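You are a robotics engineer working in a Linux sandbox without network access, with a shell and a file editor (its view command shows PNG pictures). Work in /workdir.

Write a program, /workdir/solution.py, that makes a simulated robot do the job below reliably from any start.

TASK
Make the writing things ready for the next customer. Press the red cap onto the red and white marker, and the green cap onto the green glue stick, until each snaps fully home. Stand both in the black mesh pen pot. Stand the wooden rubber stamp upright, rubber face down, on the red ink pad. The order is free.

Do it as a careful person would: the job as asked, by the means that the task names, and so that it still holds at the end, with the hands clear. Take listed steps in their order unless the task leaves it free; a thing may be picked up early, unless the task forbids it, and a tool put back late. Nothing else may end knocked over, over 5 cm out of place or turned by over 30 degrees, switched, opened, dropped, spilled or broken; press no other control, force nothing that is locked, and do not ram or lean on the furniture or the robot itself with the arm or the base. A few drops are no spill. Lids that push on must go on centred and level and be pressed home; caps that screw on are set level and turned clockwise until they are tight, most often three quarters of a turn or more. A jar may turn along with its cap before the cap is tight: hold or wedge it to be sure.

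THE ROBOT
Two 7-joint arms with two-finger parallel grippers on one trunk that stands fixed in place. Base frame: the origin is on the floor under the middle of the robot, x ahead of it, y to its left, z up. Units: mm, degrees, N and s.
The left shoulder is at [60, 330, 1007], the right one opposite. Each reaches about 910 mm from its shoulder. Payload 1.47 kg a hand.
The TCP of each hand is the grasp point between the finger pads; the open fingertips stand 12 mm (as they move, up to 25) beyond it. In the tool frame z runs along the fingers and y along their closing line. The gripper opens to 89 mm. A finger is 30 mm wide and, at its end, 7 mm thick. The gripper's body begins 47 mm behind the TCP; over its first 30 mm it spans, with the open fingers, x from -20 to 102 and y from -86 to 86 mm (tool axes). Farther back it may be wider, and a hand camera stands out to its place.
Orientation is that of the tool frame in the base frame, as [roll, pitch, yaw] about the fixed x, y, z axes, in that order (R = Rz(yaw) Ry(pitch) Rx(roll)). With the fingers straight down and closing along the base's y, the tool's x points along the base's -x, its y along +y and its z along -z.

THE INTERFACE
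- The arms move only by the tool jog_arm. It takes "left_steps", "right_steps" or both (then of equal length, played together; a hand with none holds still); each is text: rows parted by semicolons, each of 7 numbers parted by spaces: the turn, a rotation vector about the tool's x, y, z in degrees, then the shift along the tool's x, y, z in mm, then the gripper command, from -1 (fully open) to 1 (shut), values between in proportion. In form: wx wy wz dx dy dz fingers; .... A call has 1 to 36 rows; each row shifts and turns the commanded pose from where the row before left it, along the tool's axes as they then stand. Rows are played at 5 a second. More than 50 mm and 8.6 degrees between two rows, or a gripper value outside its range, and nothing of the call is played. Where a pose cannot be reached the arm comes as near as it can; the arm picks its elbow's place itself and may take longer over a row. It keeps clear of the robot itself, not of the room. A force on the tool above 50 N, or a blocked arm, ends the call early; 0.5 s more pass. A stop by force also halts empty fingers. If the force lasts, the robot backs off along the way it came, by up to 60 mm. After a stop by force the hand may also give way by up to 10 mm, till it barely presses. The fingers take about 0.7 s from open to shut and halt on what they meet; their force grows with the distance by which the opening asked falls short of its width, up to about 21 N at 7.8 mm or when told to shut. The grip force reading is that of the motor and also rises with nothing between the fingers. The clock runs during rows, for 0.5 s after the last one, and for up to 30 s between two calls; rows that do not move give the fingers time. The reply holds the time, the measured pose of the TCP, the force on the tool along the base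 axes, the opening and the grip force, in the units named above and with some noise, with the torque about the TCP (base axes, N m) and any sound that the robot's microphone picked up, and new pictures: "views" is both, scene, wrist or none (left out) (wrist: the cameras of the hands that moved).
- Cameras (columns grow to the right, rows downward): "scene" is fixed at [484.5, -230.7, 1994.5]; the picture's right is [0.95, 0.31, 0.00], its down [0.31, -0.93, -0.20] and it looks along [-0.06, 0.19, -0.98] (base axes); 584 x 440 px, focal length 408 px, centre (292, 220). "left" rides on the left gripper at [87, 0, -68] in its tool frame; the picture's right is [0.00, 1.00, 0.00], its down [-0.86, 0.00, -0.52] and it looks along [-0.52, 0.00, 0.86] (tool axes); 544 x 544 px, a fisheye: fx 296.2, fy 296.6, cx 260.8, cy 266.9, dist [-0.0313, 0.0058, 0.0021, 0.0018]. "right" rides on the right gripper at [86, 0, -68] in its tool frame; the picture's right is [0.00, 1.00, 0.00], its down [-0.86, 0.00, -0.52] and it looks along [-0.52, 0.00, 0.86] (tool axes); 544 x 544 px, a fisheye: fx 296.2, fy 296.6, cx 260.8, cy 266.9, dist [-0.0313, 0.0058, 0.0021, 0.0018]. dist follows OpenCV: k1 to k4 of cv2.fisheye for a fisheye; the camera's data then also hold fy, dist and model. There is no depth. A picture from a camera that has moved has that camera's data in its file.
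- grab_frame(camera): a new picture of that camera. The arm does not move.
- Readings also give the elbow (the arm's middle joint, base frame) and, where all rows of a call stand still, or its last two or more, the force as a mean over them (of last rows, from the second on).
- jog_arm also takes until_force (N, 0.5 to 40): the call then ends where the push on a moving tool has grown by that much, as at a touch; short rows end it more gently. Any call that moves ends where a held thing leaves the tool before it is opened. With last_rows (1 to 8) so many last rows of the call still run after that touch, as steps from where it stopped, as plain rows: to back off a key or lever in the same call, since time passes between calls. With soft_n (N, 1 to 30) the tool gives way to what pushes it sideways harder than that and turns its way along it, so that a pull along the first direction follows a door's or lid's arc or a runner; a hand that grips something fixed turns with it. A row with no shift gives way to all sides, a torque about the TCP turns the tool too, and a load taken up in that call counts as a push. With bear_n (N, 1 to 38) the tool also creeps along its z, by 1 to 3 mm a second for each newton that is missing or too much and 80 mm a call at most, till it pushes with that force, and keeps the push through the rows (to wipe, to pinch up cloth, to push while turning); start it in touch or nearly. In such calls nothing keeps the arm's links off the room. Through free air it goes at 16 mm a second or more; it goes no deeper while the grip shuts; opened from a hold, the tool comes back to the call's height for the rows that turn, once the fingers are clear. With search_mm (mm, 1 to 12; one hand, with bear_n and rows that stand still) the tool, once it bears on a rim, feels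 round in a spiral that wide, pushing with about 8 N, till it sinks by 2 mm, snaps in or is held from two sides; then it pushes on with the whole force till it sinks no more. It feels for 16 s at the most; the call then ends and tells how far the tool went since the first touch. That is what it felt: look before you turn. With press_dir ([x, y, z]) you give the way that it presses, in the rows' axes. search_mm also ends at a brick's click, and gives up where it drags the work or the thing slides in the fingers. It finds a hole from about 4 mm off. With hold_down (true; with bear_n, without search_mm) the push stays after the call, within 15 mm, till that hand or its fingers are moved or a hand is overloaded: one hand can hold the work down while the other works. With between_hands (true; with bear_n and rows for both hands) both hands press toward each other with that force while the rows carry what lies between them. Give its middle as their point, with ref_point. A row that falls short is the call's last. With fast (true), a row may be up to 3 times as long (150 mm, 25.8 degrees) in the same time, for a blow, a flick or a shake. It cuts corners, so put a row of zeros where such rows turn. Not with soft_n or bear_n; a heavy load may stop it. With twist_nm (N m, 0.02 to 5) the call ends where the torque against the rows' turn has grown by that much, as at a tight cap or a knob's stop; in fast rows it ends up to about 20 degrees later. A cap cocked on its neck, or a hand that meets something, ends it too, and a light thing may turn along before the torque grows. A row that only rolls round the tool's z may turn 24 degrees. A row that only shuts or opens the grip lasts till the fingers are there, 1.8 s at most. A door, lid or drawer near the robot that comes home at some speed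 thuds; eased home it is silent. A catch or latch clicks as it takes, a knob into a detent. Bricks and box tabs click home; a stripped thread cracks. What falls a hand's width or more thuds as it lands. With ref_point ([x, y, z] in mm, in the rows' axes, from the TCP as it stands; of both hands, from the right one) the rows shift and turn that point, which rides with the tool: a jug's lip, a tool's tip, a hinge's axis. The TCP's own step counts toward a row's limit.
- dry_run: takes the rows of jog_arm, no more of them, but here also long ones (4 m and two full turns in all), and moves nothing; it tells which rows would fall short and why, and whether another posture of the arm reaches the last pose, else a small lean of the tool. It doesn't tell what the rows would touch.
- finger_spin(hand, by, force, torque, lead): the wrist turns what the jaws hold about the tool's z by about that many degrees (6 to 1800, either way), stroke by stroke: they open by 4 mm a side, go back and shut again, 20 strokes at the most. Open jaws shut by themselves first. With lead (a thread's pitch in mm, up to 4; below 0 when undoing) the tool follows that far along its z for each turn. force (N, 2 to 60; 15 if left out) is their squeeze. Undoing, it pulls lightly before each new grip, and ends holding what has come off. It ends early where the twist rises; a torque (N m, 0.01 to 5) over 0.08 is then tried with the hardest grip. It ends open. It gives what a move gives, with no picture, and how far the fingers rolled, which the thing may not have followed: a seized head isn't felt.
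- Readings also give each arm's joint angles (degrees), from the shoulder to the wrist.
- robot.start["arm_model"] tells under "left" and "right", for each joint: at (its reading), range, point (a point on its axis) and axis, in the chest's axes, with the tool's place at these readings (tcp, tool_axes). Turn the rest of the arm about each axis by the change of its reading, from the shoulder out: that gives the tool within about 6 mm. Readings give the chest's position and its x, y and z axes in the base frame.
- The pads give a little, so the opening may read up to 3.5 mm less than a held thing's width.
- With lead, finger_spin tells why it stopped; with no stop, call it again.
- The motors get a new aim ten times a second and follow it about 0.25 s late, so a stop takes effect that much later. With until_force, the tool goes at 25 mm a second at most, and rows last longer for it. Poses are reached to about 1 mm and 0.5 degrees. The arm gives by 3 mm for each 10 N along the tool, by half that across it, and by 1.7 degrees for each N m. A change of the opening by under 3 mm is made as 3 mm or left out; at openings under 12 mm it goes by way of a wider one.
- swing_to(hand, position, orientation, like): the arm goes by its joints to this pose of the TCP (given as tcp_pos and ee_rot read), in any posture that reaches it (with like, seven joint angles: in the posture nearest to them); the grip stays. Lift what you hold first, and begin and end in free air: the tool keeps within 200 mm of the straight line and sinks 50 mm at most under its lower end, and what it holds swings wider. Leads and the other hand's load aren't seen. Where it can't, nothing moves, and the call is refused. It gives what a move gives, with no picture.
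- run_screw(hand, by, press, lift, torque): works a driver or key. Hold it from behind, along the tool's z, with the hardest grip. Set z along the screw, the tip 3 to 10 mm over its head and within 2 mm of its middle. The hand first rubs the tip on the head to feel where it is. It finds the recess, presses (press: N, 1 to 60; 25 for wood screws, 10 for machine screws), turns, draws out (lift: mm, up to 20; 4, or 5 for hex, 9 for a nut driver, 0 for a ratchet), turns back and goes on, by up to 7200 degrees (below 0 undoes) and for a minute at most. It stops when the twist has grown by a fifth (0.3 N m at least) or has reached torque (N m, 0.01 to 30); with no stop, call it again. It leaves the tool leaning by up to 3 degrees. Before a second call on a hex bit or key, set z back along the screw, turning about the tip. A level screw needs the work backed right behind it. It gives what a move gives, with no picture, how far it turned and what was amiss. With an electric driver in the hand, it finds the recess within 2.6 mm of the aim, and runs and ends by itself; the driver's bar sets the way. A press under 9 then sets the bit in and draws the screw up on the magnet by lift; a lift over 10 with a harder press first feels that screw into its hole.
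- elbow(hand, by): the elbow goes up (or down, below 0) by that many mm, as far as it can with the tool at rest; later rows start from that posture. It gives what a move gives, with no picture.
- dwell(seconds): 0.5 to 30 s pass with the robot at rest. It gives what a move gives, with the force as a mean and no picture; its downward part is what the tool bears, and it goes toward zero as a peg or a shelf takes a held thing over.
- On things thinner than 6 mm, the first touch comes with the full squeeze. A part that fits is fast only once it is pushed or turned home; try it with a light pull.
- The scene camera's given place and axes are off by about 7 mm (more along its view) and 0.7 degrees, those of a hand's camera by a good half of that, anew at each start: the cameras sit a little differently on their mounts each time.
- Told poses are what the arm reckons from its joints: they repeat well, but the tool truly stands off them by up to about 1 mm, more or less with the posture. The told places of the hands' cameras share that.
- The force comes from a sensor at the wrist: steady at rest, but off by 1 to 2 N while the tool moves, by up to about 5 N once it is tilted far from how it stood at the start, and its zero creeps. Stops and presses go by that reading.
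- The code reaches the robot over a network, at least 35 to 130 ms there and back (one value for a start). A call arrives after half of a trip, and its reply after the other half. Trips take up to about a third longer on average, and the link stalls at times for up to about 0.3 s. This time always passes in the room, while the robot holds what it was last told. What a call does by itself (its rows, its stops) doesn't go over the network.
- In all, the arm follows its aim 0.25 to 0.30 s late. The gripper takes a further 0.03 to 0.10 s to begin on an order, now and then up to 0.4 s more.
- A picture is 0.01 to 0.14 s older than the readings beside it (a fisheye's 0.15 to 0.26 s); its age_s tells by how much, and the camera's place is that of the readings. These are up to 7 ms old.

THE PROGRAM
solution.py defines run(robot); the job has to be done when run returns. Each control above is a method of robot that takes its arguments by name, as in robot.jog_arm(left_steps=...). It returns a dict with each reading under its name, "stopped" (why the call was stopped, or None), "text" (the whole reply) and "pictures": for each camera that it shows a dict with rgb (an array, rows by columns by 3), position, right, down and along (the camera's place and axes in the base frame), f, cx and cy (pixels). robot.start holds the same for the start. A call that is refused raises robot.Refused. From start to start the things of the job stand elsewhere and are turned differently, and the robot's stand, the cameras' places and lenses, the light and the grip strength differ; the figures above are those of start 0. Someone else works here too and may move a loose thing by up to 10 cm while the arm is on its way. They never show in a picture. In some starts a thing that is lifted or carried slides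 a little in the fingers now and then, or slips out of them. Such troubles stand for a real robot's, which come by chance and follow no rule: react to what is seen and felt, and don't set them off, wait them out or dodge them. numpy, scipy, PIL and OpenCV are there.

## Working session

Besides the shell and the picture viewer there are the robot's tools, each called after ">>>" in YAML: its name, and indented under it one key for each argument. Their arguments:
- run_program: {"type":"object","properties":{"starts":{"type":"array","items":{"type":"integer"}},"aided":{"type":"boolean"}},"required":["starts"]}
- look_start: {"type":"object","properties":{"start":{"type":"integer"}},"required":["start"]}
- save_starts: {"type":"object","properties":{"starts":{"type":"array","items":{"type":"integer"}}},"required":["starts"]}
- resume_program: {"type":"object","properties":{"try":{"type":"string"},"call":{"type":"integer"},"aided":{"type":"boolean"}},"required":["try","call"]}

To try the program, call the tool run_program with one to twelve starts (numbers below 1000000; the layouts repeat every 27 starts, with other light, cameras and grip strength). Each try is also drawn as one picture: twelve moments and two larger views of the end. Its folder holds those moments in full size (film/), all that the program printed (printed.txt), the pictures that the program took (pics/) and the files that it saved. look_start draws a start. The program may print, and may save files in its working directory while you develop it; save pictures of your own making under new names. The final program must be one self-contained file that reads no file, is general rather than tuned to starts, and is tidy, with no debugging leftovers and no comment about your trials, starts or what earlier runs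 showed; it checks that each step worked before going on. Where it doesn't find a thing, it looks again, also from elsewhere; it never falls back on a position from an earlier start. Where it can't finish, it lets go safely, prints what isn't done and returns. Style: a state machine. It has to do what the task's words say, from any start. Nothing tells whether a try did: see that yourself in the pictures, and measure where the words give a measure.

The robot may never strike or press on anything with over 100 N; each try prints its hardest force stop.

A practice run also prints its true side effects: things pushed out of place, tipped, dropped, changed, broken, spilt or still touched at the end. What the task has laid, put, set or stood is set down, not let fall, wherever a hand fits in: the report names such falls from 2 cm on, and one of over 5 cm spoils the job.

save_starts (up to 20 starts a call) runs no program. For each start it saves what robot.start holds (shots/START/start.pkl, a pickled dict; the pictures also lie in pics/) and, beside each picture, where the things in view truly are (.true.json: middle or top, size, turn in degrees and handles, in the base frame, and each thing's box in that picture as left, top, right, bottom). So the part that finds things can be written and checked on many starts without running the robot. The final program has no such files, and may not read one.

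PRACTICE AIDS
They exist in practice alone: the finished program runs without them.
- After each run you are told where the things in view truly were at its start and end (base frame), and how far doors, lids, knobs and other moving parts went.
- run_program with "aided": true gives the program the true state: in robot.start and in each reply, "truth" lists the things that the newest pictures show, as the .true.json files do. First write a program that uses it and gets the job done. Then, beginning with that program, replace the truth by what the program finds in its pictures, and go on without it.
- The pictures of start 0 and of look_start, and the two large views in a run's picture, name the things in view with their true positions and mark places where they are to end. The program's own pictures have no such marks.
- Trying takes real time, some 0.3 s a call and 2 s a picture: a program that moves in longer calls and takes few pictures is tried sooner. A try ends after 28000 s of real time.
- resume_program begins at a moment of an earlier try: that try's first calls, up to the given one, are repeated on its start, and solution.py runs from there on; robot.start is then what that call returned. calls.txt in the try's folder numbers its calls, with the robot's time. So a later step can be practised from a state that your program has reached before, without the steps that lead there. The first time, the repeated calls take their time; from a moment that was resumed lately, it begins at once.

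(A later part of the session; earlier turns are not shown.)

```bash
cd /workdir; cat src/e_job.py
```

```text
# --------------------------------------------------------------------------
# The job
# --------------------------------------------------------------------------

# Poses (x, outward y, z, outward azimuth, tilt) from which each hand looks over the counter.
PARK = 400, 430, 1250, 15, 31
VANTAGES = (370, 330, 1220, 10, 25), (690, 220, 1190, -10, 36), (470, 60, 1200, 0, 25), (380, 60, 1200, -70, 25)
OTHER_VIEWS = (0, 0, 0), (30, -60, 15), (-20, 70, -10)

HOMES = {STAMP: (PAD, ON_PAD), GLUE.capped: (POT, IN_POT), MARKER.capped: (POT, IN_POT)}

FOUND = 0.48  # the match from which a thing counts as found
STILL_THERE = 0.4  # as still where it was
GONE = 0.2  # and below which it is missed in passing
MAX_ERRANDS = 25  # for each of the three tasks
MAX_TROUBLES = 25
MAX_PRESS = 45.0
MAX_PUSHES = 25


class State(Enum):
    SURVEY = auto()
    CHOOSE = auto()
    TAKE = auto()
    CARRY = auto()
    SET_DOWN = auto()
    SEAT = auto()
    PRESS = auto()
    RECOVER = auto()
    REPORT = auto()
    DONE = auto()


class Job:
    """The state machine. Each state is the method of its name and returns the next state."""

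    def __init__(self, robot):
        self.robot = robot
        self.arms = [Arm(robot, side) for side in ("left", "right")]
        self.cameras = {arm: Camera(arm) for arm in self.arms}
        self.things = {}  # by kind; what a hand holds is not among them
        self.planner = None
        self.offered, self.snapped = set(), set()  # pens whose cap was put on, and pressed home
        self.doubted = set()  # kinds that have been missed in passing once
        self.errands = Counter()
        self.surveys = self.idle_surveys = 0
        self.arm, self.pen, self.plan = self.arms[0], None, None
        self.failed = []  # plans that came to nothing
        self.bumps = []  # where the fingertips were when the hand met something unforeseen
        self.held = None  # the load, in tool coordinates
        self.imprint = None  # the view in which it sat that way
        self.repeats = 0

    def run(self):
        state, troubles = State.SURVEY, 0
        while state is not State.DONE:
            trace(state.name, self)  # DEV
            try:
                state = getattr(self, state.name.lower())()
            except (Retry, self.robot.Refused) as trouble:
                print(f"Starting over from a fresh look: {trouble}.")
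                troubles += 1
                state = State.RECOVER if troubles <= MAX_TROUBLES else State.REPORT

    # States

    def survey(self):
        """Look over the counter with both hands, and find the things and the free room."""
        for arm in self.arms:
            self.park(arm)
        tours = {self.cameras[arm]: self.tour(arm) for arm in self.arms}
        self.surveys += 1
        self.idle_surveys += 1
        before, self.things = self.things if self.idle_surveys == 1 else {}, {}

        views = [[camera.view(shot) for shot in shots] for camera, shots in tours.items()]
        for kind in (POT, PAD, STAMP):
            self.find_one_of([(kind,)], sum(views, []), before)
        for camera, twist in zip(tours, align(views, list(self.things.values()))):
            camera.twist += twist
            trace('camera', camera.error, (camera.twist * 100).round(), camera.certainty)  # DEV

        views = [camera.view(shot) for camera, shots in tours.items() for shot in shots]
        for kind, thing in self.things.items():
            self.things[kind] = fit(thing, views, others=self.others(kind))
        for pen in PENS[::-1]:
            apart = [] if pen in self.snapped else [(pen.cap, pen.stick)]
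            self.find_one_of(apart + [(pen.capped,)] * (pen in self.offered), views, before)
        self.planner = Planner(self.arms, Room(views, self.things.values(), self.bumps), self.things)
        return State.CHOOSE

    def choose(self):
        """Pick the next errand; with none left, look the counter over once more."""
        self.plan = None
        for task in (STAMP, *PENS):
            if self.is_done(task) or self.errands[task] >= MAX_ERRANDS:
                continue
            loose = task in PENS and task not in self.snapped and task.capped in self.things
            if loose and self.things[task.capped].stands:
                state = State.PRESS if self.choose_presser(task) else None
            else:
                state = State.TAKE if self.choose_plan(task) else None
            if state:
                self.errands[task] += 1
                self.idle_surveys = self.repeats = 0
                return state
        looks = len(OTHER_VIEWS) if self.left_undone() else 1
        return State.SURVEY if self.idle_surveys < looks else State.REPORT

    def take(self):
        """Go to the load, see it from close by, and lift it."""
        arm, plan, errand, take = self.arm, self.plan, self.plan.errand, self.plan.take
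        lift = lift_off(errand.load, take)
        thing = self.refit(errand.load.kind, self.approach(take.raised(lift)))
        swing = wrap(bearing(thing.axes[:, 2]) - bearing(errand.load.axes[:, 2])) if thing.lies else 0
        grasp = errand.load.seen_from(take.at, take.axes).middle
        take = aim(thing.middle, grasp, replace(take, azimuth=take.azimuth + swing))
        if self.planner.obstacles(thing.kind).cost(arm, [take, take.raised(25)], plan.opening, SCANT) == np.inf:
            raise Retry(f"the {thing.kind} has no room for the hand")
        arm.asked_opening = plan.opening
        arm.settle(take.raised(lift))
        if arm.feel_down(lift, force=5, step=5) and arm.pose.at[2] > take.at[2] + 3:
            self.bumps.append(arm.fingertips)
            raise Retry(f"the hand met something on its way to the {thing.kind}")
        take = arm.pose
        arm.grip(0)
        if abs(arm.opening - plan.width) > 4:
            raise Retry(f"the fingers did not close on the {thing.kind}")
        miss = (arm.frame[0] - take.at) @ take.axes * [1, 0, 1]
        self.held = thing.seen_from(take.at, take.axes).moved(-miss)
        self.plan = plan._replace(take=take)
        del self.things[thing.kind]
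        self.imprint = self.cameras[arm].view()
        arm.move(take.raised(lift), step=15)
        self.check_grip()
        return State.CARRY

    def carry(self):
        """Bring the load over its spot, and see that it and the spot are as planned."""
        arm, errand = self.arm, self.plan.errand
        for _ in range(3):
            above = self.put_pose().raised(errand.rise(self.plan.spot))
            self.carry_to(above)
            view = self.cameras[arm].view()
            self.check_load(view)
            self.check_neighbours(view)
            if errand.onto:
                shift = self.refit(errand.onto.kind, view).foot - self.plan.errand.onto.foot
                errand = replace(errand, onto=self.things[errand.onto.kind])
                self.plan = self.plan._replace(errand=errand, spot=self.plan.spot + shift)
            better = self.put_pose().raised(errand.rise(self.plan.spot))
            if np.linalg.norm(better.at - above.at) < 5:
                arm.settle(better)
                return State.SET_DOWN
        raise Retry(f"the {errand.load.kind} does not keep its place")

    def set_down(self):
        """Lower the load until it rests, let go, and see that it stays."""
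        arm, errand, put = self.arm, self.plan.errand, self.put_pose()
        above, pen = arm.pose, errand.pen
        touched = arm.feel_down(above.at[2] - put.at[2] + (0 if pen else 12))
        trace('touch', touched, arm.pose.at[2] - put.at[2], arm.force)  # DEV
        if arm.pose.at[2] > put.at[2] + (6 if pen else 9) or (errand.onto and not pen and not touched):
            arm.move(above, step=15)
            return self.repeat(State.CARRY, f"the {errand.load.kind} did not come to rest as expected")
        thing = self.held.carried_to(put.at, put.axes)
        self.let_go(errand.release(self.plan.width, self.plan.leeway))
        if pen:
            stick = self.things.pop(pen.stick)
            self.things[pen.capped] = replace(stick, kind=pen.capped)
            self.offered.add(pen)
            self.pen, self.repeats = pen, 0
            return State.SEAT
        self.things[thing.kind] = thing
        arm.move(put.raised(lift_off(thing, put)), step=15)
        self.confirm(thing.kind)
        return State.CHOOSE

    def seat(self):
        """Close the pads on cap and body together from two sides, so that the cap drops over the neck."""
        arm, pen = self.arm, self.pen
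        cost, poses = self.planner.seating(arm, pen, self.things[pen.capped], arm.pose.azimuth)
        if cost == np.inf:
            raise Retry(f"there is no room to seat the {pen.cap}")
        for pose in poses[:2]:
            arm.move(pose, step=15)
            arm.grip(0)
            closed = arm.opening
            trace('seat', closed)  # DEV
            arm.grip(pen.cap.width + 12)
            if abs(closed - pen.cap.width) > 4:
                raise Retry(f"the fingers did not close on the {pen.stick}")
        return State.PRESS

    def press(self):
        """Feel whether the cap is seated, and press it with the shut fingertips until it snaps."""
        arm, pen = self.arm, self.pen
        home = Pose(self.things[pen.capped].point(pen.capped.length) + fingertip(0) * UP, arm.pose.azimuth, 0.0)
        above = home.raised(22)
        arm.move(above, step=20)
        arm.grip(0)
        arm.heard = ""
        if not arm.feel_down(26):
            raise Retry(f"the {pen.cap} is not on the {pen.stick}")
        start = arm.pose
        trace('cap top', arm.frame[0][2] - home.at[2], arm.force)  # DEV
        if start.at[2] > home.at[2] + 5:
            arm.move(above, step=10)
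            arm.grip(pen.cap.width + 12)
            return self.repeat(State.SEAT, f"the {pen.cap} does not drop over the neck")
        top = arm.fingertips.mean(axis=0)
        for _ in range(MAX_PUSHES):
            x, y, sunk = top - arm.fingertips.mean(axis=0)
            if "snap" in arm.heard or arm.force[2] >= MAX_PRESS or sunk > 6:
                break
            arm.push(np.array([x, y, -min(2.5, 0.3 * (MAX_PRESS + 2 - arm.force[2]))]))
        trace('pressed', arm.heard, arm.frame[0][2] - home.at[2], arm.force, arm.pose.at - start.at, arm.fingertips.mean(axis=0) - top)  # DEV
        if "snap" in arm.heard:
            self.snapped.add(pen)
        arm.move(start, above, step=10)
        if pen not in self.snapped:
            raise Retry(f"the {pen.cap} did not snap home")
        return State.CHOOSE

    def recover(self):
        """Put a load back where it came from, or else down where it is, and free the hand."""
        arm, plan, self.plan = self.arm, self.plan, None
        self.failed += [plan] if plan else []
        gripping = arm.asked_opening == 0 and arm.opening > 8
        if self.held and gripping:
            if plan:
                arm.move(*arm.climb(arm.pose, plan.put.at[2] + plan.errand.rise(plan.spot)), step=15)
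                self.carry_to(plan.take.raised(30))
            arm.feel_down(arm.pose.at[2] - COUNTER)
        if self.held:
            self.things[self.held.kind] = self.held.carried_to(*arm.frame)
        self.let_go(arm.opening + 14 if gripping else arm.asked_opening)
        arm.move(*arm.climb(arm.pose, TRAVEL_LEVEL), step=20)
        return State.SURVEY

    def report(self):
        """Leave the hands empty and clear, and say what is not done."""
        with contextlib.suppress(Retry, self.robot.Refused):
            if self.held:
                self.recover()
            for arm in self.arms:
                self.park(arm)
        undone = self.left_undone()
        print("Not done: " + "; ".join(undone) + "." if undone else "The writing things are ready.")
        return State.DONE

    def repeat(self, state, reason):
        """Go back to an earlier state, but not for ever."""
        self.repeats += 1
        if self.repeats > 2:
            raise Retry(reason)
        return state

    # What is done and what is next

    def is_done(self, task):
        if task is STAMP:
            return {STAMP, PAD} <= self.things.keys() and is_on(self.things[STAMP], self.things[PAD])
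        return {task.capped, POT} <= self.things.keys() and is_in(self.things[task.capped], self.things[POT])

    def left_undone(self):
        undone = [] if self.is_done(STAMP) else ["the stamp does not stand on the ink pad"]
        undone += [f"the {pen.cap} is not pressed home" for pen in PENS if pen not in self.snapped]
        return undone + [f"the {pen.stick} does not stand in the pot" for pen in PENS if not self.is_done(pen)]

    def next_errands(self, task):
        """The errand that brings a task on, followed by those that would make room for it."""
        if task is STAMP:
            kinds = STAMP, PAD
        else:
            kinds = (task.capped, POT) if task in self.snapped or task.capped in self.things else (task.cap, task.stick)
        if not set(kinds) <= self.things.keys():
            return []
        load, onto = (self.things[kind] for kind in kinds)

        def shift(thing, partner):
            spots = self.planner.free_spots(thing, partner)
            return Errand(thing, [pair for pair in spots if thing.lies or gap(pair[1], thing.foot) > 40])

        for thing, partner in ((onto, load), (load, onto)):
            if not thing.stands:
                return [Errand(thing, self.planner.free_spots(thing, partner), upend=True), shift(thing, partner)]
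        if onto.kind is PAD:
            return [Errand(load, [(0.0, onto.point(PAD_TOP))], onto), shift(load, onto)]
        if onto.kind is POT:
            return [Errand(load, self.planner.pot_spots(task), onto), shift(load, onto)]
        shifts = [shift(load, onto), shift(onto, load)]
        can_seat = self.seatings(task, onto)
        return [Errand(load, [(0.0, onto.point(task.step + 1.5))], onto), *shifts[::1 if can_seat else -1]]

    def choose_plan(self, task):
        """Settle on the easiest plan that the arm can follow, with ample room if there is any."""
        errands = self.next_errands(task)
        for leeway, errand in itertools.product((AMPLE, TIGHT, SCANT), errands):
            tried = Counter()
            for plan in self.planner.plans(errand, leeway, self.failed):
                tried[plan.hold] += 1
                if tried[plan.hold] <= 4 and self.is_playable(plan):
                    trace('plan', plan, sum(tried.values()))  # DEV
                    self.plan = plan
                    return True
        return False

    def is_playable(self, plan):
        arm, errand = plan.arm, plan.errand
        self.use(arm)
        lifted = plan.take.raised(lift_off(errand.load, plan.take))
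        above = plan.put.raised(errand.rise(plan.spot))
        path = [arm.climb(lifted, TRAVEL_LEVEL)[-1], lifted, plan.take, lifted,
                arm.climb(lifted, above.at[2])[-1], above, plan.put]
        if errand.pen:
            return arm.can_follow(path + self.planner.seating(arm, errand.pen, errand.onto, plan.put.azimuth)[1])
        thing = errand.load.seen_from(plan.take.at, plan.take.axes).carried_to(plan.put.at, plan.put.axes)
        return arm.can_follow(path + [plan.put.raised(lift_off(thing, plan.put))])

    def seatings(self, pen, stick):
        """The hands and poses that could seat a cap on this stick, the easiest first."""
        options = [(*self.planner.seating(arm, pen, stick, arm.radial(stick.foot) + roll), arm)
                   for arm in self.arms for roll in ROLLS[::2]]
        return sorted((option for option in options if option[0] < np.inf), key=itemgetter(0))

    def choose_presser(self, pen):
        """Bring a hand over a cap that sits loose on its stick."""
        for _, poses, arm in self.seatings(pen, self.things[pen.capped])[:1]:
            self.use(arm)
            self.pen = pen
            self.approach(poses[-1])
            return True
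        return False

    # Moves

    @staticmethod
    def station(arm, numbers):
        x, y, z, azimuth, tilt = numbers
        return arm.facing(np.array([x, y * arm.outward, z]), azimuth * arm.outward, tilt)

    def park(self, arm):
        park = self.station(arm, PARK)
        if np.linalg.norm(arm.pose.at - park.at) > 5:
            arm.move(*arm.climb(arm.pose, TRAVEL_LEVEL + 50))
            arm.asked_opening = WIDE_OPEN
            arm.move(park)

    def tour(self, arm):
        """Take a picture from each vantage; these shift from one survey to the next."""
        shift, shots = np.array(OTHER_VIEWS[self.surveys % len(OTHER_VIEWS)]) * [1, arm.outward, 1], []
        for vantage in VANTAGES:
            arm.move(arm.within_reach(self.station(arm, vantage).moved(shift)))
            shots.append(self.cameras[arm].shoot())
        self.park(arm)
        return shots

    def use(self, arm):
        """Make this the working arm, with the other one out of its way."""
        for other in self.arms:
            if other is not arm:
                self.park(other)
        self.arm = arm

    def approach(self, hover):
        """Bring the open hand to a pose from above, looking on the way; returns the last view."""
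        arm = self.arm
        up, down = self.planner.obstacles().route(arm, arm.pose, hover, gripper_spheres(WIDE_OPEN), TRAVEL_LEVEL)
        arm.move(*up)
        arm.asked_opening = WIDE_OPEN
        for path in filter(None, (down[:1], down[1:])):
            arm.move(*path)
            view = self.cameras[arm].view()
            self.check_neighbours(view)
        return view

    def carry_to(self, goal):
        arm = self.arm
        if gap(arm.pose.at, goal.at) < 30 and abs(arm.pose.tilt - goal.tilt) < 30:
            arm.settle(goal)
            return
        load = np.pad(self.held.surface[::5], ((0, 0), (0, 1)))
        spheres = np.vstack([gripper_spheres(arm.opening), load])
        lowest = max(arm.pose.at[2], goal.at[2])
        up, down = self.planner.obstacles().route(arm, arm.pose, goal, spheres, lowest)
        arm.move(*up, *down, step=15)

    def put_pose(self):
        """The pose at which the load, as it now sits in the hand, rests on its spot."""
        return set_at(self.held, self.plan.spot, self.plan.put.azimuth, self.plan.put.tilt)

    def let_go(self, opening):
        self.held = None
        self.arm.grip(opening)

    # Looks

    def others(self, kind):
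        """Everything that may hide a thing of this kind."""
        load = [self.held.carried_to(*self.arm.frame)] if self.held else []
        return [thing for other, thing in self.things.items() if other is not kind] + load

    def find_one_of(self, groups, views, before):
        """Of these groups of kinds, take the one that the pictures bear out best, and note its things."""
        options = [[self.find(kind, views, before.get(kind)) for kind in group] for group in groups]
        trace('options', [[round(float(score), 2) for score, _ in finds] for finds in options])  # DEV
        for score, thing in max(options, key=lambda finds: min(score for score, _ in finds)):
            trace('found', score, thing)  # DEV
            if score >= FOUND:
                self.things[thing.kind] = mouth_first(thing, views) if thing.kind in CAPS else thing

    def find(self, kind, views, last):
        """The best match of a thing: where it belongs, else at or near its last place, else anywhere."""
        others = self.others(kind)
        home, rests = HOMES.get(kind, (None, None))
        if home in self.things:
            score, thing = search(kind, views, around(self.things[home].foot, 65), rests, others)
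            if score >= FOUND and self.is_home(thing):
                return score, thing
        for radius in (25, 170) if last else ():
            score, thing = search(kind, views, around(last.anchor, radius), None, others)
            if score >= FOUND + 0.1:
                return score, thing
        return search(kind, views, WORK_AREA, None, others)

    def is_home(self, thing):
        """Whether a thing rests in the pot or on the pad."""
        home = self.things.get(HOMES.get(thing.kind, (None,))[0])
        return bool(home) and (is_in if home.kind is POT else is_over)(thing, home)

    def sighting(self, kind, view):
        """The best match near a thing's known place, and the thing there."""
        thing, others = self.things[kind], self.others(kind)
        near = best_of([fit(thing, [view], others=others, reach=10)], [view], others)
        if near[0] >= 0.75:
            return near
        starts = [thing.moved(14 * heading(azimuth)) for azimuth in range(0, 360, 60)]
        far = best_of([fit(start, [view], others=others, reach=12) for start in starts], [view], others)
        return far if far[0] > near[0] + 0.1 else near

    def refit(self, kind, view):
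        """Measure a thing's place anew."""
        score, thing = self.sighting(kind, view)
        trace('refit', kind, score, thing.middle - self.things[kind].middle)  # DEV
        if score < STILL_THERE:
            raise Retry(f"the {kind} is not where it was")
        self.things[kind] = thing
        return thing

    def confirm(self, kind):
        """See from above that a thing has stayed as it was set down."""
        arm, thing = self.arm, self.things[kind]
        if arm.pose.tilt < 0:
            clear = arm.climb(arm.pose, TRAVEL_LEVEL)
            arm.move(*clear, arm.within_reach(replace(clear[-1], tilt=0.0)))
        view = self.cameras[arm].view()
        thing = self.refit(kind, view)
        if kind in CAPS:
            self.things[kind] = mouth_first(thing, [view])

    def check_neighbours(self, view):
        """Notice if a thing near the hand has been moved."""
        for kind, thing in self.things.items():
            if kind in self.doubted or self.is_home(thing) or gap(thing.middle, self.arm.pose.at) > 220:
                continue
            others = self.others(kind)
            if not view.shows(thing, others) or best_of([thing], [view], others)[0] >= GONE:
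                continue
            if self.sighting(kind, view)[0] < GONE:
                self.doubted.add(kind)
                raise Retry(f"the {kind} seems to have been moved")

    def check_grip(self):
        if abs(self.arm.opening - self.plan.width) > 8:
            raise Retry(f"the {self.held.kind} has left the fingers")

    def check_load(self, view):
        """See whether the load has moved in the fingers, and follow it if it has only slid down."""
        self.check_grip()
        thing = self.held.carried_to(*view.tool)
        trace('change', thing.kind, view.change(self.imprint, thing), self.arm.opening)  # DEV
        if view.change(self.imprint, thing) < 0.05:
            return
        views = [view.unmasked()]
        score, seen = best_of([fit(thing.moved(-drop * UP), views, SLIDING) for drop in range(0, 25, 4)], views)
        trace('load', score, seen.foot - thing.foot)  # DEV
        if score < 0.3 or self.plan.errand.upend:
            raise Retry(f"the {thing.kind} has shifted in the fingers")
        self.held, self.imprint = seen.seen_from(*view.tool), view


def run(robot):
    Job(robot).run()
```

```bash
cd /workdir; cat src/d_room.py
```

```text
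# --------------------------------------------------------------------------
# The room
# --------------------------------------------------------------------------

WORK_AREA = (200, 1050, -680, 620)
TRAVEL_LEVEL = COUNTER + 190

# How far a hand keeps from the job's things and from clutter, and how much wider than its load it opens.
Leeway = namedtuple("Leeway", "things clutter gape")
AMPLE, TIGHT, SCANT = Leeway(8, 0, 24), Leeway(2, -3, 12), Leeway(0, -np.inf, 12)


class Room:
    """Where the counter is bare, and what stands on it besides the things of the job."""

    SPACING = 8.0

    def __init__(self, views, things, bumps):
        cells = grid(WORK_AREA, self.SPACING)
        seen, plain = self._votes(views, cells)
        bare = (plain >= 2) & (plain >= 0.6 * seen)
        counter = np.zeros(bare.shape, np.uint8)
        inner = cv2.findNonZero(np.uint8(ndimage.binary_opening(bare, iterations=2)))
        if inner is not None:
            cv2.fillConvexPoly(counter, cv2.convexHull(inner), 1)
        known = np.zeros(bare.shape, bool)
        for thing in things:
            known |= cKDTree(thing.surface[:, :2]).query(cells[..., :2])[0] < max(25, thing.kind.width / 2)
        margin = self._depth((bare | known) & (counter > 0))
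        self.spots = [(spot, room) for spot, room in
                      zip(cells[::3, ::3].reshape(-1, 3), margin[::3, ::3].ravel()) if room >= 40]

        column = (plain < 0.5 * seen) & ~known & ndimage.binary_erosion(counter)
        tallest, clutter = 20 + 3 * self._depth(column), [np.zeros((1, 3)), *bumps]
        for height in range(10, 250, 10):
            seen, plain = self._votes(views, cells + height * UP)
            column &= (plain == 0) & (seen >= 2) & (tallest >= height)
            clutter.append(cells[column] + height * UP)
        self.clutter = cKDTree(np.vstack(clutter))

    @staticmethod
    def _votes(views, points):
        """How many pictures show each point, and how many show bare counter through it."""
        pixels = [view.project(points) for view in views]
        return (np.sum([view.read(view.open, p) for view, p in zip(views, pixels)], axis=0),
                np.sum([view.read(view.plain, p) for view, p in zip(views, pixels)], axis=0))

    def _depth(self, mask):
        return ndimage.distance_transform_edt(np.pad(mask, 1))[1:-1, 1:-1] * self.SPACING


class Obstacles:
    """What a hand and its load have to keep clear of."""

    def __init__(self, room, things):
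        self.clutter = room.clutter
        self.things = cKDTree(np.vstack([np.zeros((1, 3)), *(thing.surface for thing in things)]))

    def clearances(self, arm, poses, in_tool):
        """Least distances along these poses to the job's things, the clutter and the counter."""
        spheres = np.vstack([arm.spheres(pose, in_tool) for pose in poses])
        centres, radii = spheres[:, :3], spheres[:, 3]
        return (*(np.min(tree.query(centres, distance_upper_bound=90)[0] - radii)
                  for tree in (self.things, self.clutter)), np.min(centres[:, 2] - radii) - COUNTER)

    def cost(self, arm, poses, opening, leeway):
        """How awkward it is for the hand to stand at these poses; infinite if it can't."""
        spare = min(arm.spare_reach(pose) for pose in poses)
        if spare < 0:
            return np.inf
        things, clutter, counter = self.clearances(arm, poses, gripper_spheres(opening))
        if things < leeway.things or clutter < leeway.clutter or counter < 0:
            return np.inf
        return (3 * max(20 - things, 0) + max(15 - clutter, 0) + 5 * max(-clutter, 0)
                + 0.5 * max(25 - spare, 0) + 0.05 * abs(poses[0].azimuth - arm.radial(poses[0].at)))

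    def route(self, arm, start, goal, in_tool, lowest):
        """The way up from the start and the way down to the goal that pass over everything."""
        best, best_room = None, -np.inf
        for level in lowest + np.arange(0, 200, 20):
            up, down = arm.climb(start, level), arm.climb(goal, level)[::-1]
            across = [up[-1], *subdivide([up[-1], down[0]], 15, 6)]
            things, clutter, counter = self.clearances(arm, across, in_tool)
            room = min(things, clutter + 10, counter)
            if room > best_room + 2:
                best, best_room = (up, down), room
            if room >= 20:
                break
        return best


# --------------------------------------------------------------------------
# Plans
# --------------------------------------------------------------------------

ROLLS = range(-150, 151, 15)
TILTS = 0, 12, 24, 36, 48, 58, 66
PAD_MIDDLE = np.array([0.0, 0.0, 12.0])
BLOCK_END = np.array([0.0, 0.0, 39.0])  # where the stamp's axis lies when the pads hold one end of its block
HANDY = 550.0  # how far from its shoulder a hand works well with the fingers straight down


def aim(point, in_tool, pose):
    """The pose, moved so that a point given in tool coordinates lies on a point in the room."""
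    return replace(pose, at=point - pose.axes @ in_tool)


def low_grip(kind, tilt):
    """Where a lying thing's axis crosses the pads when they all but touch the counter."""
    c, s = np.cos(np.radians(tilt)), np.sin(np.radians(tilt))
    height = kind.width / 2 - 1.6
    x = min(height / (2 * s + 1e-6) - FINGER_HALF_WIDTH, 0.0)
    return np.array([x, 0.0, fingertip(kind.width) - (height - (x + FINGER_HALF_WIDTH) * s) / c])


def span(thing, pose):
    """How wide a thing is between the pads at this pose."""
    x, y, z = ((thing.surface - pose.at) @ pose.axes).T
    return float(np.ptp(y[(abs(x) < FINGER_HALF_WIDTH) & (abs(y) < WIDE_OPEN / 2) & (z < fingertip(0))]))


def lift_off(thing, pose):
    """How far the hand has to rise for its fingertips to be well above a thing."""
    return max(50.0, thing.surface[:, 2].max() - pose.at[2] + 45)


def set_at(held, spot, azimuth, tilt):
    """The pose at which a held thing rests on a spot."""
    pose = Pose(np.zeros(3), azimuth, tilt)
    thing = held.carried_to(pose.at, pose.axes)
    return pose.moved(spot - [*thing.middle[:2], thing.surface[:, 2].min()])


def holds(arm, thing, upend):
    """Ways to take a thing: its poses at each tilt, with the tilt at which to set it down.

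    With `upend`, a lying thing is to end standing and one on its head lying.
    """
    kind = thing.kind

    def facing(azimuths, tilt, height, in_tool):
        return [aim(thing.point(height), in_tool, arm.facing(thing.foot, a, tilt)) for a in azimuths]

    all_round = arm.radial(thing.foot) + np.array(ROLLS)
    footward = bearing(-thing.axes[:, 2])
    if thing.lies and upend:
        return [(facing([footward], t, kind.waist, low_grip(kind, t)), t - thing.lean) for t in (45, 60)]
    if thing.lies:
        along, across = footward + np.array([0, 180]), footward + np.array([90, 270])
        places = [(along, kind.waist), (along, kind.pinch), (along, 10)] + [(across, kind.length / 2)] * (kind in CAPS)
        ways = [([pose for azimuths, height in places for pose in facing(azimuths, t, height, low_grip(kind, t))], t)
                for t in (0, 20, 40, 60)]
        if kind is STAMP and abs(thing.lean - 90) < 5:
            ways += [(facing(across, t, 8, BLOCK_END), t) for t in (40, 60)]
        return ways
    if upend:
        return [(facing(all_round, t - 90, kind.length - kind.waist, low_grip(kind, t)), t) for t in (60, 50)]
    height = kind.pinch if thing.stands else kind.length - kind.pinch
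    return [(facing(all_round, t, height, PAD_MIDDLE), t) for t in TILTS]


@dataclass(frozen=True)
class Errand:
    """To carry a load to one of some spots, given with their costs, on or in another thing or not."""
    load: Thing
    spots: list
    onto: Thing = None
    upend: bool = False

    @property
    def pen(self):
        """The pen that this errand caps, if any."""
        return next((pen for pen in PENS if self.onto and self.onto.kind is pen.stick), None)

    def release(self, width, leeway):
        """The opening with which the fingers let go of the load."""
        return min(width + (11 if self.pen else 7 if self.onto and self.onto.kind is POT else leeway.gape), WIDE_OPEN)

    def rise(self, spot):
        """How far above its spot the load is clear of what it goes on or in."""
        return 22 + (self.onto.surface[:, 2].max() - spot[2] if self.onto else 10)


class Plan(namedtuple("Plan", "cost arm errand take put spot width leeway")):
    """A way to run an errand: the hand, its poses for taking and setting down, the spot, the grip's width."""

    @property
    def opening(self):
        """The opening with which the fingers go round the load."""
        return min(self.width + self.leeway.gape, WIDE_OPEN)

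    @property
    def hold(self):
        return self.arm, self.errand.load.kind, self.take.tilt

    def likeness(self, other):
        return (self.hold == other.hold) * (1 + (abs(self.put.azimuth - other.put.azimuth) < 40))


class Planner:
    """Finds the hand, the hold and the spot that make an errand easiest."""

    def __init__(self, arms, room, things):
        self.arms, self.room, self.things = arms, room, things

    def obstacles(self, *without):
        return Obstacles(self.room, [thing for kind, thing in self.things.items() if kind not in without])

    def free_spots(self, thing, partner):
        """Bare spots from which one hand can bring this thing and its partner together."""
        others = self.obstacles(thing.kind).things
        spots = []
        for spot, margin in self.room.spots:
            room = others.query(spot + 10 * UP)[0]
            stretch = min(3 * max(gap(arm.shoulder, spot) - HANDY, 0)
                          + max(gap(arm.shoulder, partner.foot) - HANDY - 60, 0) for arm in self.arms)
            if room >= 45 and stretch < 200:
                spots.append((0.1 * gap(spot, thing.middle) + 0.3 * stretch
                              + 0.5 * max(100 - room, 0) + max(65 - margin, 0), spot))
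        return sorted(spots, key=itemgetter(0))[:40]

    def pot_spots(self, pen):
        """Spots on the pot's floor that leave room for the other pen."""
        pot, spots = self.things[POT], []
        inside = [thing.surface for thing in self.things.values() if is_in(thing, pot) and thing is not pot]
        for azimuth in range(0, 360, 30):
            spot = pot.point(POT_FLOOR) + (7 if pen is GLUE else 22) * heading(azimuth)
            room = min((np.hypot(*(points - spot).T[:2]).min() for points in inside), default=30)
            spots.append((-3 * min(room - pen.capped.width / 2, 10), spot))
        return spots

    def takes(self, arm, thing, upend, leeway):
        """The easiest take at each tilt: cost, pose and the tilt for setting down."""
        obstacles, found = self.obstacles(thing.kind), []
        for poses, tilt in holds(arm, thing, upend):
            costs = [obstacles.cost(arm, [pose, pose.raised(25), pose.raised(lift_off(thing, pose))],
                                    min(span(thing, pose) + leeway.gape, WIDE_OPEN), leeway)
                     + thing.lies * 0.8 * abs(thing.local(pose.at)[2] - thing.kind.waist) for pose in poses]
            if min(costs) < np.inf:
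                found.append((min(costs) + (0 if upend else 0.5 * tilt), poses[np.argmin(costs)], tilt))
        return found

    def seating(self, arm, pen, stick, azimuth):
        """Cost and poses for closing the pads on cap and body from two sides, and pressing."""
        obstacles = self.obstacles(pen.stick, pen.cap, pen.capped)
        first = Pose(stick.foot + (pen.shoulder + 14) * UP, azimuth, 0.0)
        options = []
        for roll in (-90, 90):
            sweep = subdivide([first, replace(first, azimuth=azimuth + roll)], 10, 22.5)
            poses = [first, sweep[-1], sweep[-1].raised(pen.cap.length + 40)]
            options.append((obstacles.cost(arm, sweep[::-1] + poses, pen.cap.width + 12, SCANT), poses))
        return min(options, key=itemgetter(0))

    def plans(self, errand, leeway, failed):
        """All workable plans for an errand: the easiest first, and those like failed ones later."""
        plans = []
        for arm in self.arms:
            for cost, take, tilt in self.takes(arm, errand.load, errand.upend, leeway):
                if errand.pen and tilt > 24:
                    continue
                held, width = errand.load.seen_from(take.at, take.axes), span(errand.load, take)
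                plans += [Plan(cost + more, arm, errand, take, put, spot, width, leeway)
                          for more, put, spot in self._puts(arm, errand, held, width, tilt, leeway)]
        return sorted(plans, key=lambda plan: plan.cost + 15 * sum(map(plan.likeness, failed)))

    def _puts(self, arm, errand, held, width, tilt, leeway):
        onto, pen = errand.onto and errand.onto.kind, errand.pen
        obstacles = self.obstacles(held.kind, onto if pen else None)
        for (cost, spot), roll in itertools.product(errand.spots, ROLLS[::1 if errand.onto else 2]):
            put = set_at(held, spot, arm.radial(spot) + roll, tilt)
            thing = held.carried_to(put.at, put.axes)
            above = put.raised(max(errand.rise(spot), 0 if pen else lift_off(thing, put)))
            cost += obstacles.cost(arm, [put, put.raised(20), above], errand.release(width, leeway),
                                   SCANT if onto is POT else leeway)
            if cost == np.inf:
                continue
            if pen:
                cost += self.seating(arm, pen, errand.onto, put.azimuth)[0]
            elif onto is PAD:
                askew = abs(wrap(bearing(thing.axes[:, 0]) - bearing(errand.onto.axes[:, 0]), 180))
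                cost += 0.4 * max(askew - 10, 0)
            elif thing.lies:
                cost += self._cost_to_stand(thing, obstacles)
            if cost < np.inf:
                yield cost, put, spot

    def _cost_to_stand(self, thing, obstacles):
        """How awkward it will be to take a lying thing so as to stand it up."""
        if obstacles.things.query(thing.surface[::10])[0].min() < 25:
            return np.inf
        leeway = AMPLE._replace(things=12, clutter=4)
        return min(obstacles.cost(arm, [poses[0], poses[0].raised(50)], thing.kind.width + leeway.gape, leeway)
                   for arm in self.arms for poses, _ in holds(arm, thing, True))


def is_in(thing, pot):
    return thing.stands and gap(thing.foot, pot.foot) < POT.width / 2 - 3


def is_over(stamp, pad, reach=(55, 36)):
    x, y, z = pad.local(stamp.foot)
    return stamp.lean < 10 and abs(x) < reach[0] and abs(y) < reach[1] and abs(z - PAD_TOP) < 5


def is_on(stamp, pad):
    """Whether all of the stamp's face is on the ink."""
    return is_over(stamp, pad, (16, 12))
```

```bash
cd /workdir; cat src/b_shapes.py; cat devtail.py chaos_late.py
```

```text
# --------------------------------------------------------------------------
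# The things, as convex parts of one colour each
# --------------------------------------------------------------------------

COUNTER = 910.0
RED, GREEN, WOOD, BLACK, WHITE, PRINTED = range(6)


ALL_WAYS = range(0, 360, 15)
THINNEST = 0.008  # radians; what looks thinner than this is lost in a picture's blur


def lathe(*profile):
    """Corners of a round part from its (radius, height) pairs."""
    return np.array([(*(radius * heading(a))[:2], z) for radius, z in profile for a in ALL_WAYS])


def box(xs, ys, zs):
    return np.array(list(itertools.product(xs, ys, zs)), float)


class Shape:
    """Convex parts with points along their edges. A search goes by the anchor, a point of the first part."""

    def __init__(self, *parts, spacing=3.0, off_centre=(0, 0, 0)):
        self.colours = [colour for colour, _ in parts]
        self.corners = [corners for _, corners in parts]
        self.anchor = (self.corners[0].min(0) + self.corners[0].max(0)) / 2 + off_centre
        self.faces, rows = [], []
        for index, corners in enumerate(self.corners):
            hull = ConvexHull(corners)
            self.faces.append(np.unique(hull.equations.round(6), axis=0))
            normals = hull.equations[:, :3]
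            for i, k in itertools.product(range(len(normals)), range(3)):
                j = hull.neighbors[i, k]
                if j > i and normals[i] @ normals[j] < 0.9999:
                    a, b = corners[np.delete(hull.simplices[i], k)]
                    length = np.linalg.norm(b - a)
                    count = max(1, round(length / spacing))
                    rows += [(*(a + (n + 0.5) / count * (b - a)), *unit(b - a), *normals[i],
                              *normals[j], length / count, index) for n in range(count)]
        rows = np.array(rows)
        self.points, self.tangents = rows[:, 0:3], rows[:, 3:6]
        self.normals = rows[:, 6:12].reshape(-1, 2, 3)
        self.lengths, self.owners = rows[:, 12], rows[:, 13].astype(int)

    def entries(self, eye, points):
        """For each part: at what fraction of the way to each point a ray enters it."""
        result = []
        for faces in self.faces:
            start = faces[:, :3] @ eye + faces[:, 3] + 0.4
            slope = (points - eye) @ faces[:, :3].T + 1e-9
            crossing = -start / slope
            enter = np.where(slope < 0, crossing, 0).max(axis=1)
            leave = np.where(slope > 0, crossing, np.inf).min(axis=1)
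            result.append(np.where(enter < leave, enter, np.inf))
        return np.array(result)

    def outline(self, eye):
        """The visible outline: points, outward directions, the colour inside, lengths."""
        to_eye = eye - self.points
        front = np.einsum("ijk,ik->ij", self.normals, to_eye) > 0
        on = np.flatnonzero(front[:, 0] != front[:, 1])
        points, owners = self.points[on], self.owners[on]
        outward = unit(np.cross(self.tangents[on], to_eye[on]))
        outward *= np.sign(np.sum(outward * self.normals[on].sum(axis=1), axis=1))[:, None]
        entries = self.entries(eye, points)
        entries[owners, np.arange(len(on))] = np.inf
        nearest, colours = entries.min(axis=0), np.array(self.colours)
        inside = colours[owners]
        behind = np.where(np.isfinite(nearest), colours[entries.argmin(axis=0)], -1)
        keep = (nearest > 0.998) & (np.minimum(inside, WHITE) != np.minimum(behind, WHITE))
        swap = (inside >= WHITE) & (behind >= 0)
        outward[swap] *= -1
        inside = np.where(swap, behind, inside)
        depth = np.maximum(THINNEST * np.linalg.norm(to_eye[on], axis=1, keepdims=True), 1.8)
        entries = self.entries(eye, points - np.where(inside == WHITE, 2.2, 1)[:, None] * depth * outward)
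        keep &= np.isfinite(entries.min(axis=0)) & (colours[entries.argmin(axis=0)] == inside)
        return points[keep], outward[keep], inside[keep], self.lengths[on][keep]


def rest(height, lean=0.0, turns=(0,), spins=(0,)):
    """The poses (height of the foot, axes) that make up one way of resting."""
    return [(height, Rotation.from_euler("zyz", [spin, lean, yaw], degrees=True).as_matrix())
            for yaw in turns for spin in spins]


@dataclass(frozen=True, eq=False)
class Kind:
    """A sort of thing. Its z axis runs from its foot to its top."""
    name: str
    shape: Shape
    length: float
    width: float
    rests: tuple = ()
    pinch: float = 0.0  # how far from its foot it is held when it stands
    waist: float = 0.0  # and when it lies

    def __repr__(self):
        return self.name


def rod(name, width, pinch, waist, *parts):
    length = max(corners[:, 2].max() for _, corners in parts)
    rests = rest(0), rest(width / 2, 90, ALL_WAYS)
    return Kind(name, Shape(*parts), length, width, rests, pinch, waist)


def labelled_body(radius, length):
    return [(colour, lathe((radius, low), (radius, high))) for colour, low, high in
            ((WHITE, 0, 8), (PRINTED, 8, length - 9), (WHITE, length - 9, length))]


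@dataclass(frozen=True, eq=False)
class Pen:
    """A stick, its cap, and the two as one."""
    stick: Kind
    cap: Kind
    capped: Kind
    shoulder: float  # the top of the body, where the cap's rim is at home
    step: float  # the top of the neck, where the rim may catch on its way


BARREL, TUBE = labelled_body(9, 90), labelled_body(12.5, 66)
MARKER = Pen(
    rod("marker", 18, 78, 62, (RED, lathe((5.2, 90), (5.2, 100))),
        (RED, lathe((2.9, 100), (2.3, 127))), *BARREL),
    rod("red cap", 18, 30, 28, (RED, lathe((9, 0), (9, 45)))),
    rod("capped marker", 18, 117, 68, (RED, lathe((9, 90), (9, 135))), *BARREL), 90, 100)
GLUE = Pen(
    rod("glue stick", 25, 54, 42, (GREEN, lathe((8.5, 66), (8.5, 76))),
        (WHITE, lathe((8, 76), (6.8, 89))), *TUBE),
    rod("green cap", 25, 22, 23, (GREEN, lathe((12.5, 0), (12.5, 31)))),
    rod("capped glue stick", 25, 89, 48, (GREEN, lathe((12.5, 66), (12.5, 97))), *TUBE), 66, 76)
PENS = GLUE, MARKER
CAPS = GLUE.cap, MARKER.cap

PAD_TOP = 14.0
PAD = Kind("ink pad", Shape(
    (RED, box((-49, 49), (-30, 30), (12.5, PAD_TOP))),
    (BLACK, box((-55, 55), (-36, 36), (0, 12.5))),
    (BLACK, box((-55, 55), (0, 72), (-7, 0)) @ turn([30, 0, 0]).T + [0, 39, 10]),
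    spacing=8, off_centre=(40, -21, 0)), PAD_TOP, 72, (rest(0, 0, ALL_WAYS),))
STAMP = Kind("stamp", Shape(
    (WOOD, lathe((7.3, 36.5), (11.8, 49), (15.6, 61.3), (14.3, 68), (10, 74), (1, 78))),
    (WOOD, lathe((9.2, 15.5), (7.3, 36.5))),
    (WOOD, box((-30.3, 30.3), (-14, 14), (3, 15.5))),
    (RED, box((-29, 29), (-13, 13), (0, 3))),
    (PRINTED, box((-25, 25), (12, 14.6), (4, 14.5))), spacing=4), 78, 31,
    (rest(0, 0, ALL_WAYS), rest(14, 88, ALL_WAYS, (90, 270)), rest(33, 108, ALL_WAYS, (0, 180))), 61, 62)
ON_PAD = (rest(PAD_TOP, 0, ALL_WAYS),)

POT_FLOOR = 4.0
POT = Kind("pen pot", Shape((BLACK, lathe((40, 0), (40, 98))), spacing=5), 98, 80, (rest(0),))
IN_POT = rest(POT_FLOOR), rest(POT_FLOOR + 4, 14, ALL_WAYS[::2]), rest(POT_FLOOR + 5, 27, ALL_WAYS[::2])

FINGERS = Kind("open fingers", Shape(*[
    (BLACK, box((-half, half), (s * inner, s * outer), (-26, tip))) for s in (-1, 1)
    for half, inner, outer, tip in ((14.2, 44.4, 46.4, 10.2), (15, 46.4, 52, 10.6), (15, 52, 53.3, -6))],
    spacing=2), 0, WIDE_OPEN)


def gripper_blocks(opening):
    """Corners of the blocks that hide the room from the hand's camera, in the tool frame."""
    tip, half = fingertip(opening) - 1, opening / 2
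    blocks = [box((-20, 20), (-40, 40), (-200, -50))]
    for s in (-1, 1):
        blocks.append(box((-15, 15), (s * half, s * (half + 9)), (tip - 42, tip)))
        blocks.append(np.vstack([box((-15, 15), (s * (half + 2), s * (half + 16)), (tip - 55, tip - 40)),
                                 box((-15, 15), (s * 45, s * 74), (-110, tip / 2 - 56))]))
    return blocks


@dataclass(frozen=True, eq=False)
class Thing:
    """A thing at a place."""
    kind: Kind
    foot: np.ndarray
    axes: np.ndarray

    def placed(self, points):
        return points @ self.axes.T + self.foot

    def local(self, points):
        return (points - self.foot) @ self.axes

    def point(self, height):
        """The point on the axis at this distance from the foot."""
        return self.foot + height * self.axes[:, 2]

    def moved(self, shift, rotvec=(0, 0, 0), pivot=None):
        spin, pivot = turn(rotvec), self.foot if pivot is None else pivot
        return Thing(self.kind, pivot + spin @ (self.foot - pivot) + shift, spin @ self.axes)

    def seen_from(self, at, axes):
        """The thing in the coordinates of a tool frame."""
        return Thing(self.kind, (self.foot - at) @ axes, axes.T @ self.axes)

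    def carried_to(self, at, axes):
        """A thing given in tool coordinates, with the tool at this frame."""
        return Thing(self.kind, at + axes @ self.foot, axes @ self.axes)

    def contains(self, points):
        local = self.local(points)
        return np.any([np.all(local @ faces[:, :3].T + faces[:, 3] < 0, axis=-1)
                       for faces in self.kind.shape.faces], axis=0)

    def reversed(self):
        """The thing end for end."""
        return Thing(self.kind, self.point(self.kind.length), self.axes * [1, -1, -1])

    @property
    def surface(self):
        return self.placed(self.kind.shape.points)

    @property
    def middle(self):
        return self.point(self.kind.length / 2)

    @property
    def anchor(self):
        return self.placed(self.kind.shape.anchor)

    @property
    def lean(self):
        return float(np.degrees(np.arccos(np.clip(self.axes[2, 2], -1, 1))))

    @property
    def stands(self):
        return self.lean < 45

    @property
    def lies(self):
        return 45 <= self.lean <= 135


_OUT = open('out.txt', 'w')
np.set_printoptions(precision=1, suppress=True, linewidth=200)
_JOB = [None]
def _fmt(x):
    if isinstance(x, Job):
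        _JOB[0] = x
        return f"t={max(a.reply['time_s'] for a in x.arms):.0f} {x.arm.side} {_fmt(x.arm.pose)}"
    if isinstance(x, Thing): return f"<{x.kind} mid={x.middle} lean={x.lean:.0f} dir={bearing(x.axes[:,2] if x.lies else x.axes[:,0]):.0f}>"
    if isinstance(x, Pose): return f"({x.at} az={x.azimuth:.0f} tilt={x.tilt:.0f})"
    if isinstance(x, Plan): return f"cost={x.cost:.0f} {x.arm.side} {x.errand.load.kind}->{x.errand.onto and x.errand.onto.kind} upend={x.errand.upend} leeway={x.leeway.things} w={x.width:.0f} take={_fmt(x.take)} put={_fmt(x.put)}"
    if isinstance(x, float): return f"{x:.2f}"
    return str(x)
def trace(*a):
    _OUT.write(('' if a[0].isupper() else '   ') + ' '.join(map(_fmt, a)) + '\n'); _OUT.flush()
_print = print
def print(*a):
    _print(*a); trace('PRINT', *a)
import pickle as _pickle
_SHOTS = []
_view = Camera.view
_shoot = Camera.shoot
def _pk(t): return None if t is None else (t.kind.name, t.foot, t.axes)
def _shoot2(self):
    shot = _shoot(self); job = _JOB[0]
    _SHOTS.append(dict(side=self.arm.side, tool=shot[1], opening=shot[2], error=self.error.copy(),
                       things=[_pk(t) for t in job.things.values()], held=_pk(job.held)))
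    _pickle.dump(_SHOTS, open('shots.pkl', 'wb')); trace('pic', len(_SHOTS) - 1, self.arm.side)
    return shot
Camera.shoot = _shoot2

# practice only: let go of a load on its way, to exercise the recovery
import random as _random
_carry_to = Job.carry_to
_CH = {}
def _carry_chaos(self, goal):
    arm = self.arm
    if not _CH:
        seed = int(abs(hash(tuple(self.robot.start['left_tcp_pos'] + self.robot.start['right_tcp_pos']))) % 100000) + int(self.robot.start['pictures']['scene']['rgb'].sum() % 9973)
        _CH['rng'] = _random.Random(seed)
        _CH['todo'] = _CH['rng'].sample(CHAOS_KINDS, CHAOS_N)
    kind = self.held.kind
    if self.plan and kind in _CH['todo'] and gap(arm.pose.at, goal.at) >= 30:
        _CH['todo'].remove(kind)
        move = arm.move
        def partial(*path, step=40.0):
            poses = subdivide([arm.pose, *path], step, 7.5)
            n = max(1, int(len(poses) * _CH['rng'].uniform(0.8, 1.0)))
            arm._play(poses[:n])
            trace('CHAOS drop', self.held.carried_to(*arm.frame))
            arm.asked_opening = arm.opening + 12
            arm._play(poses[n:n + 3] or [arm.pose] * 3)
            raise Retry('the held thing left the tool (practice)')
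        arm.move = partial
        try: _carry_to(self, goal)
        finally: del arm.move
    else: _carry_to(self, goal)
Job.carry_to = _carry_chaos
CHAOS_KINDS = [STAMP, GLUE.capped, MARKER.capped]
CHAOS_N = 3
```

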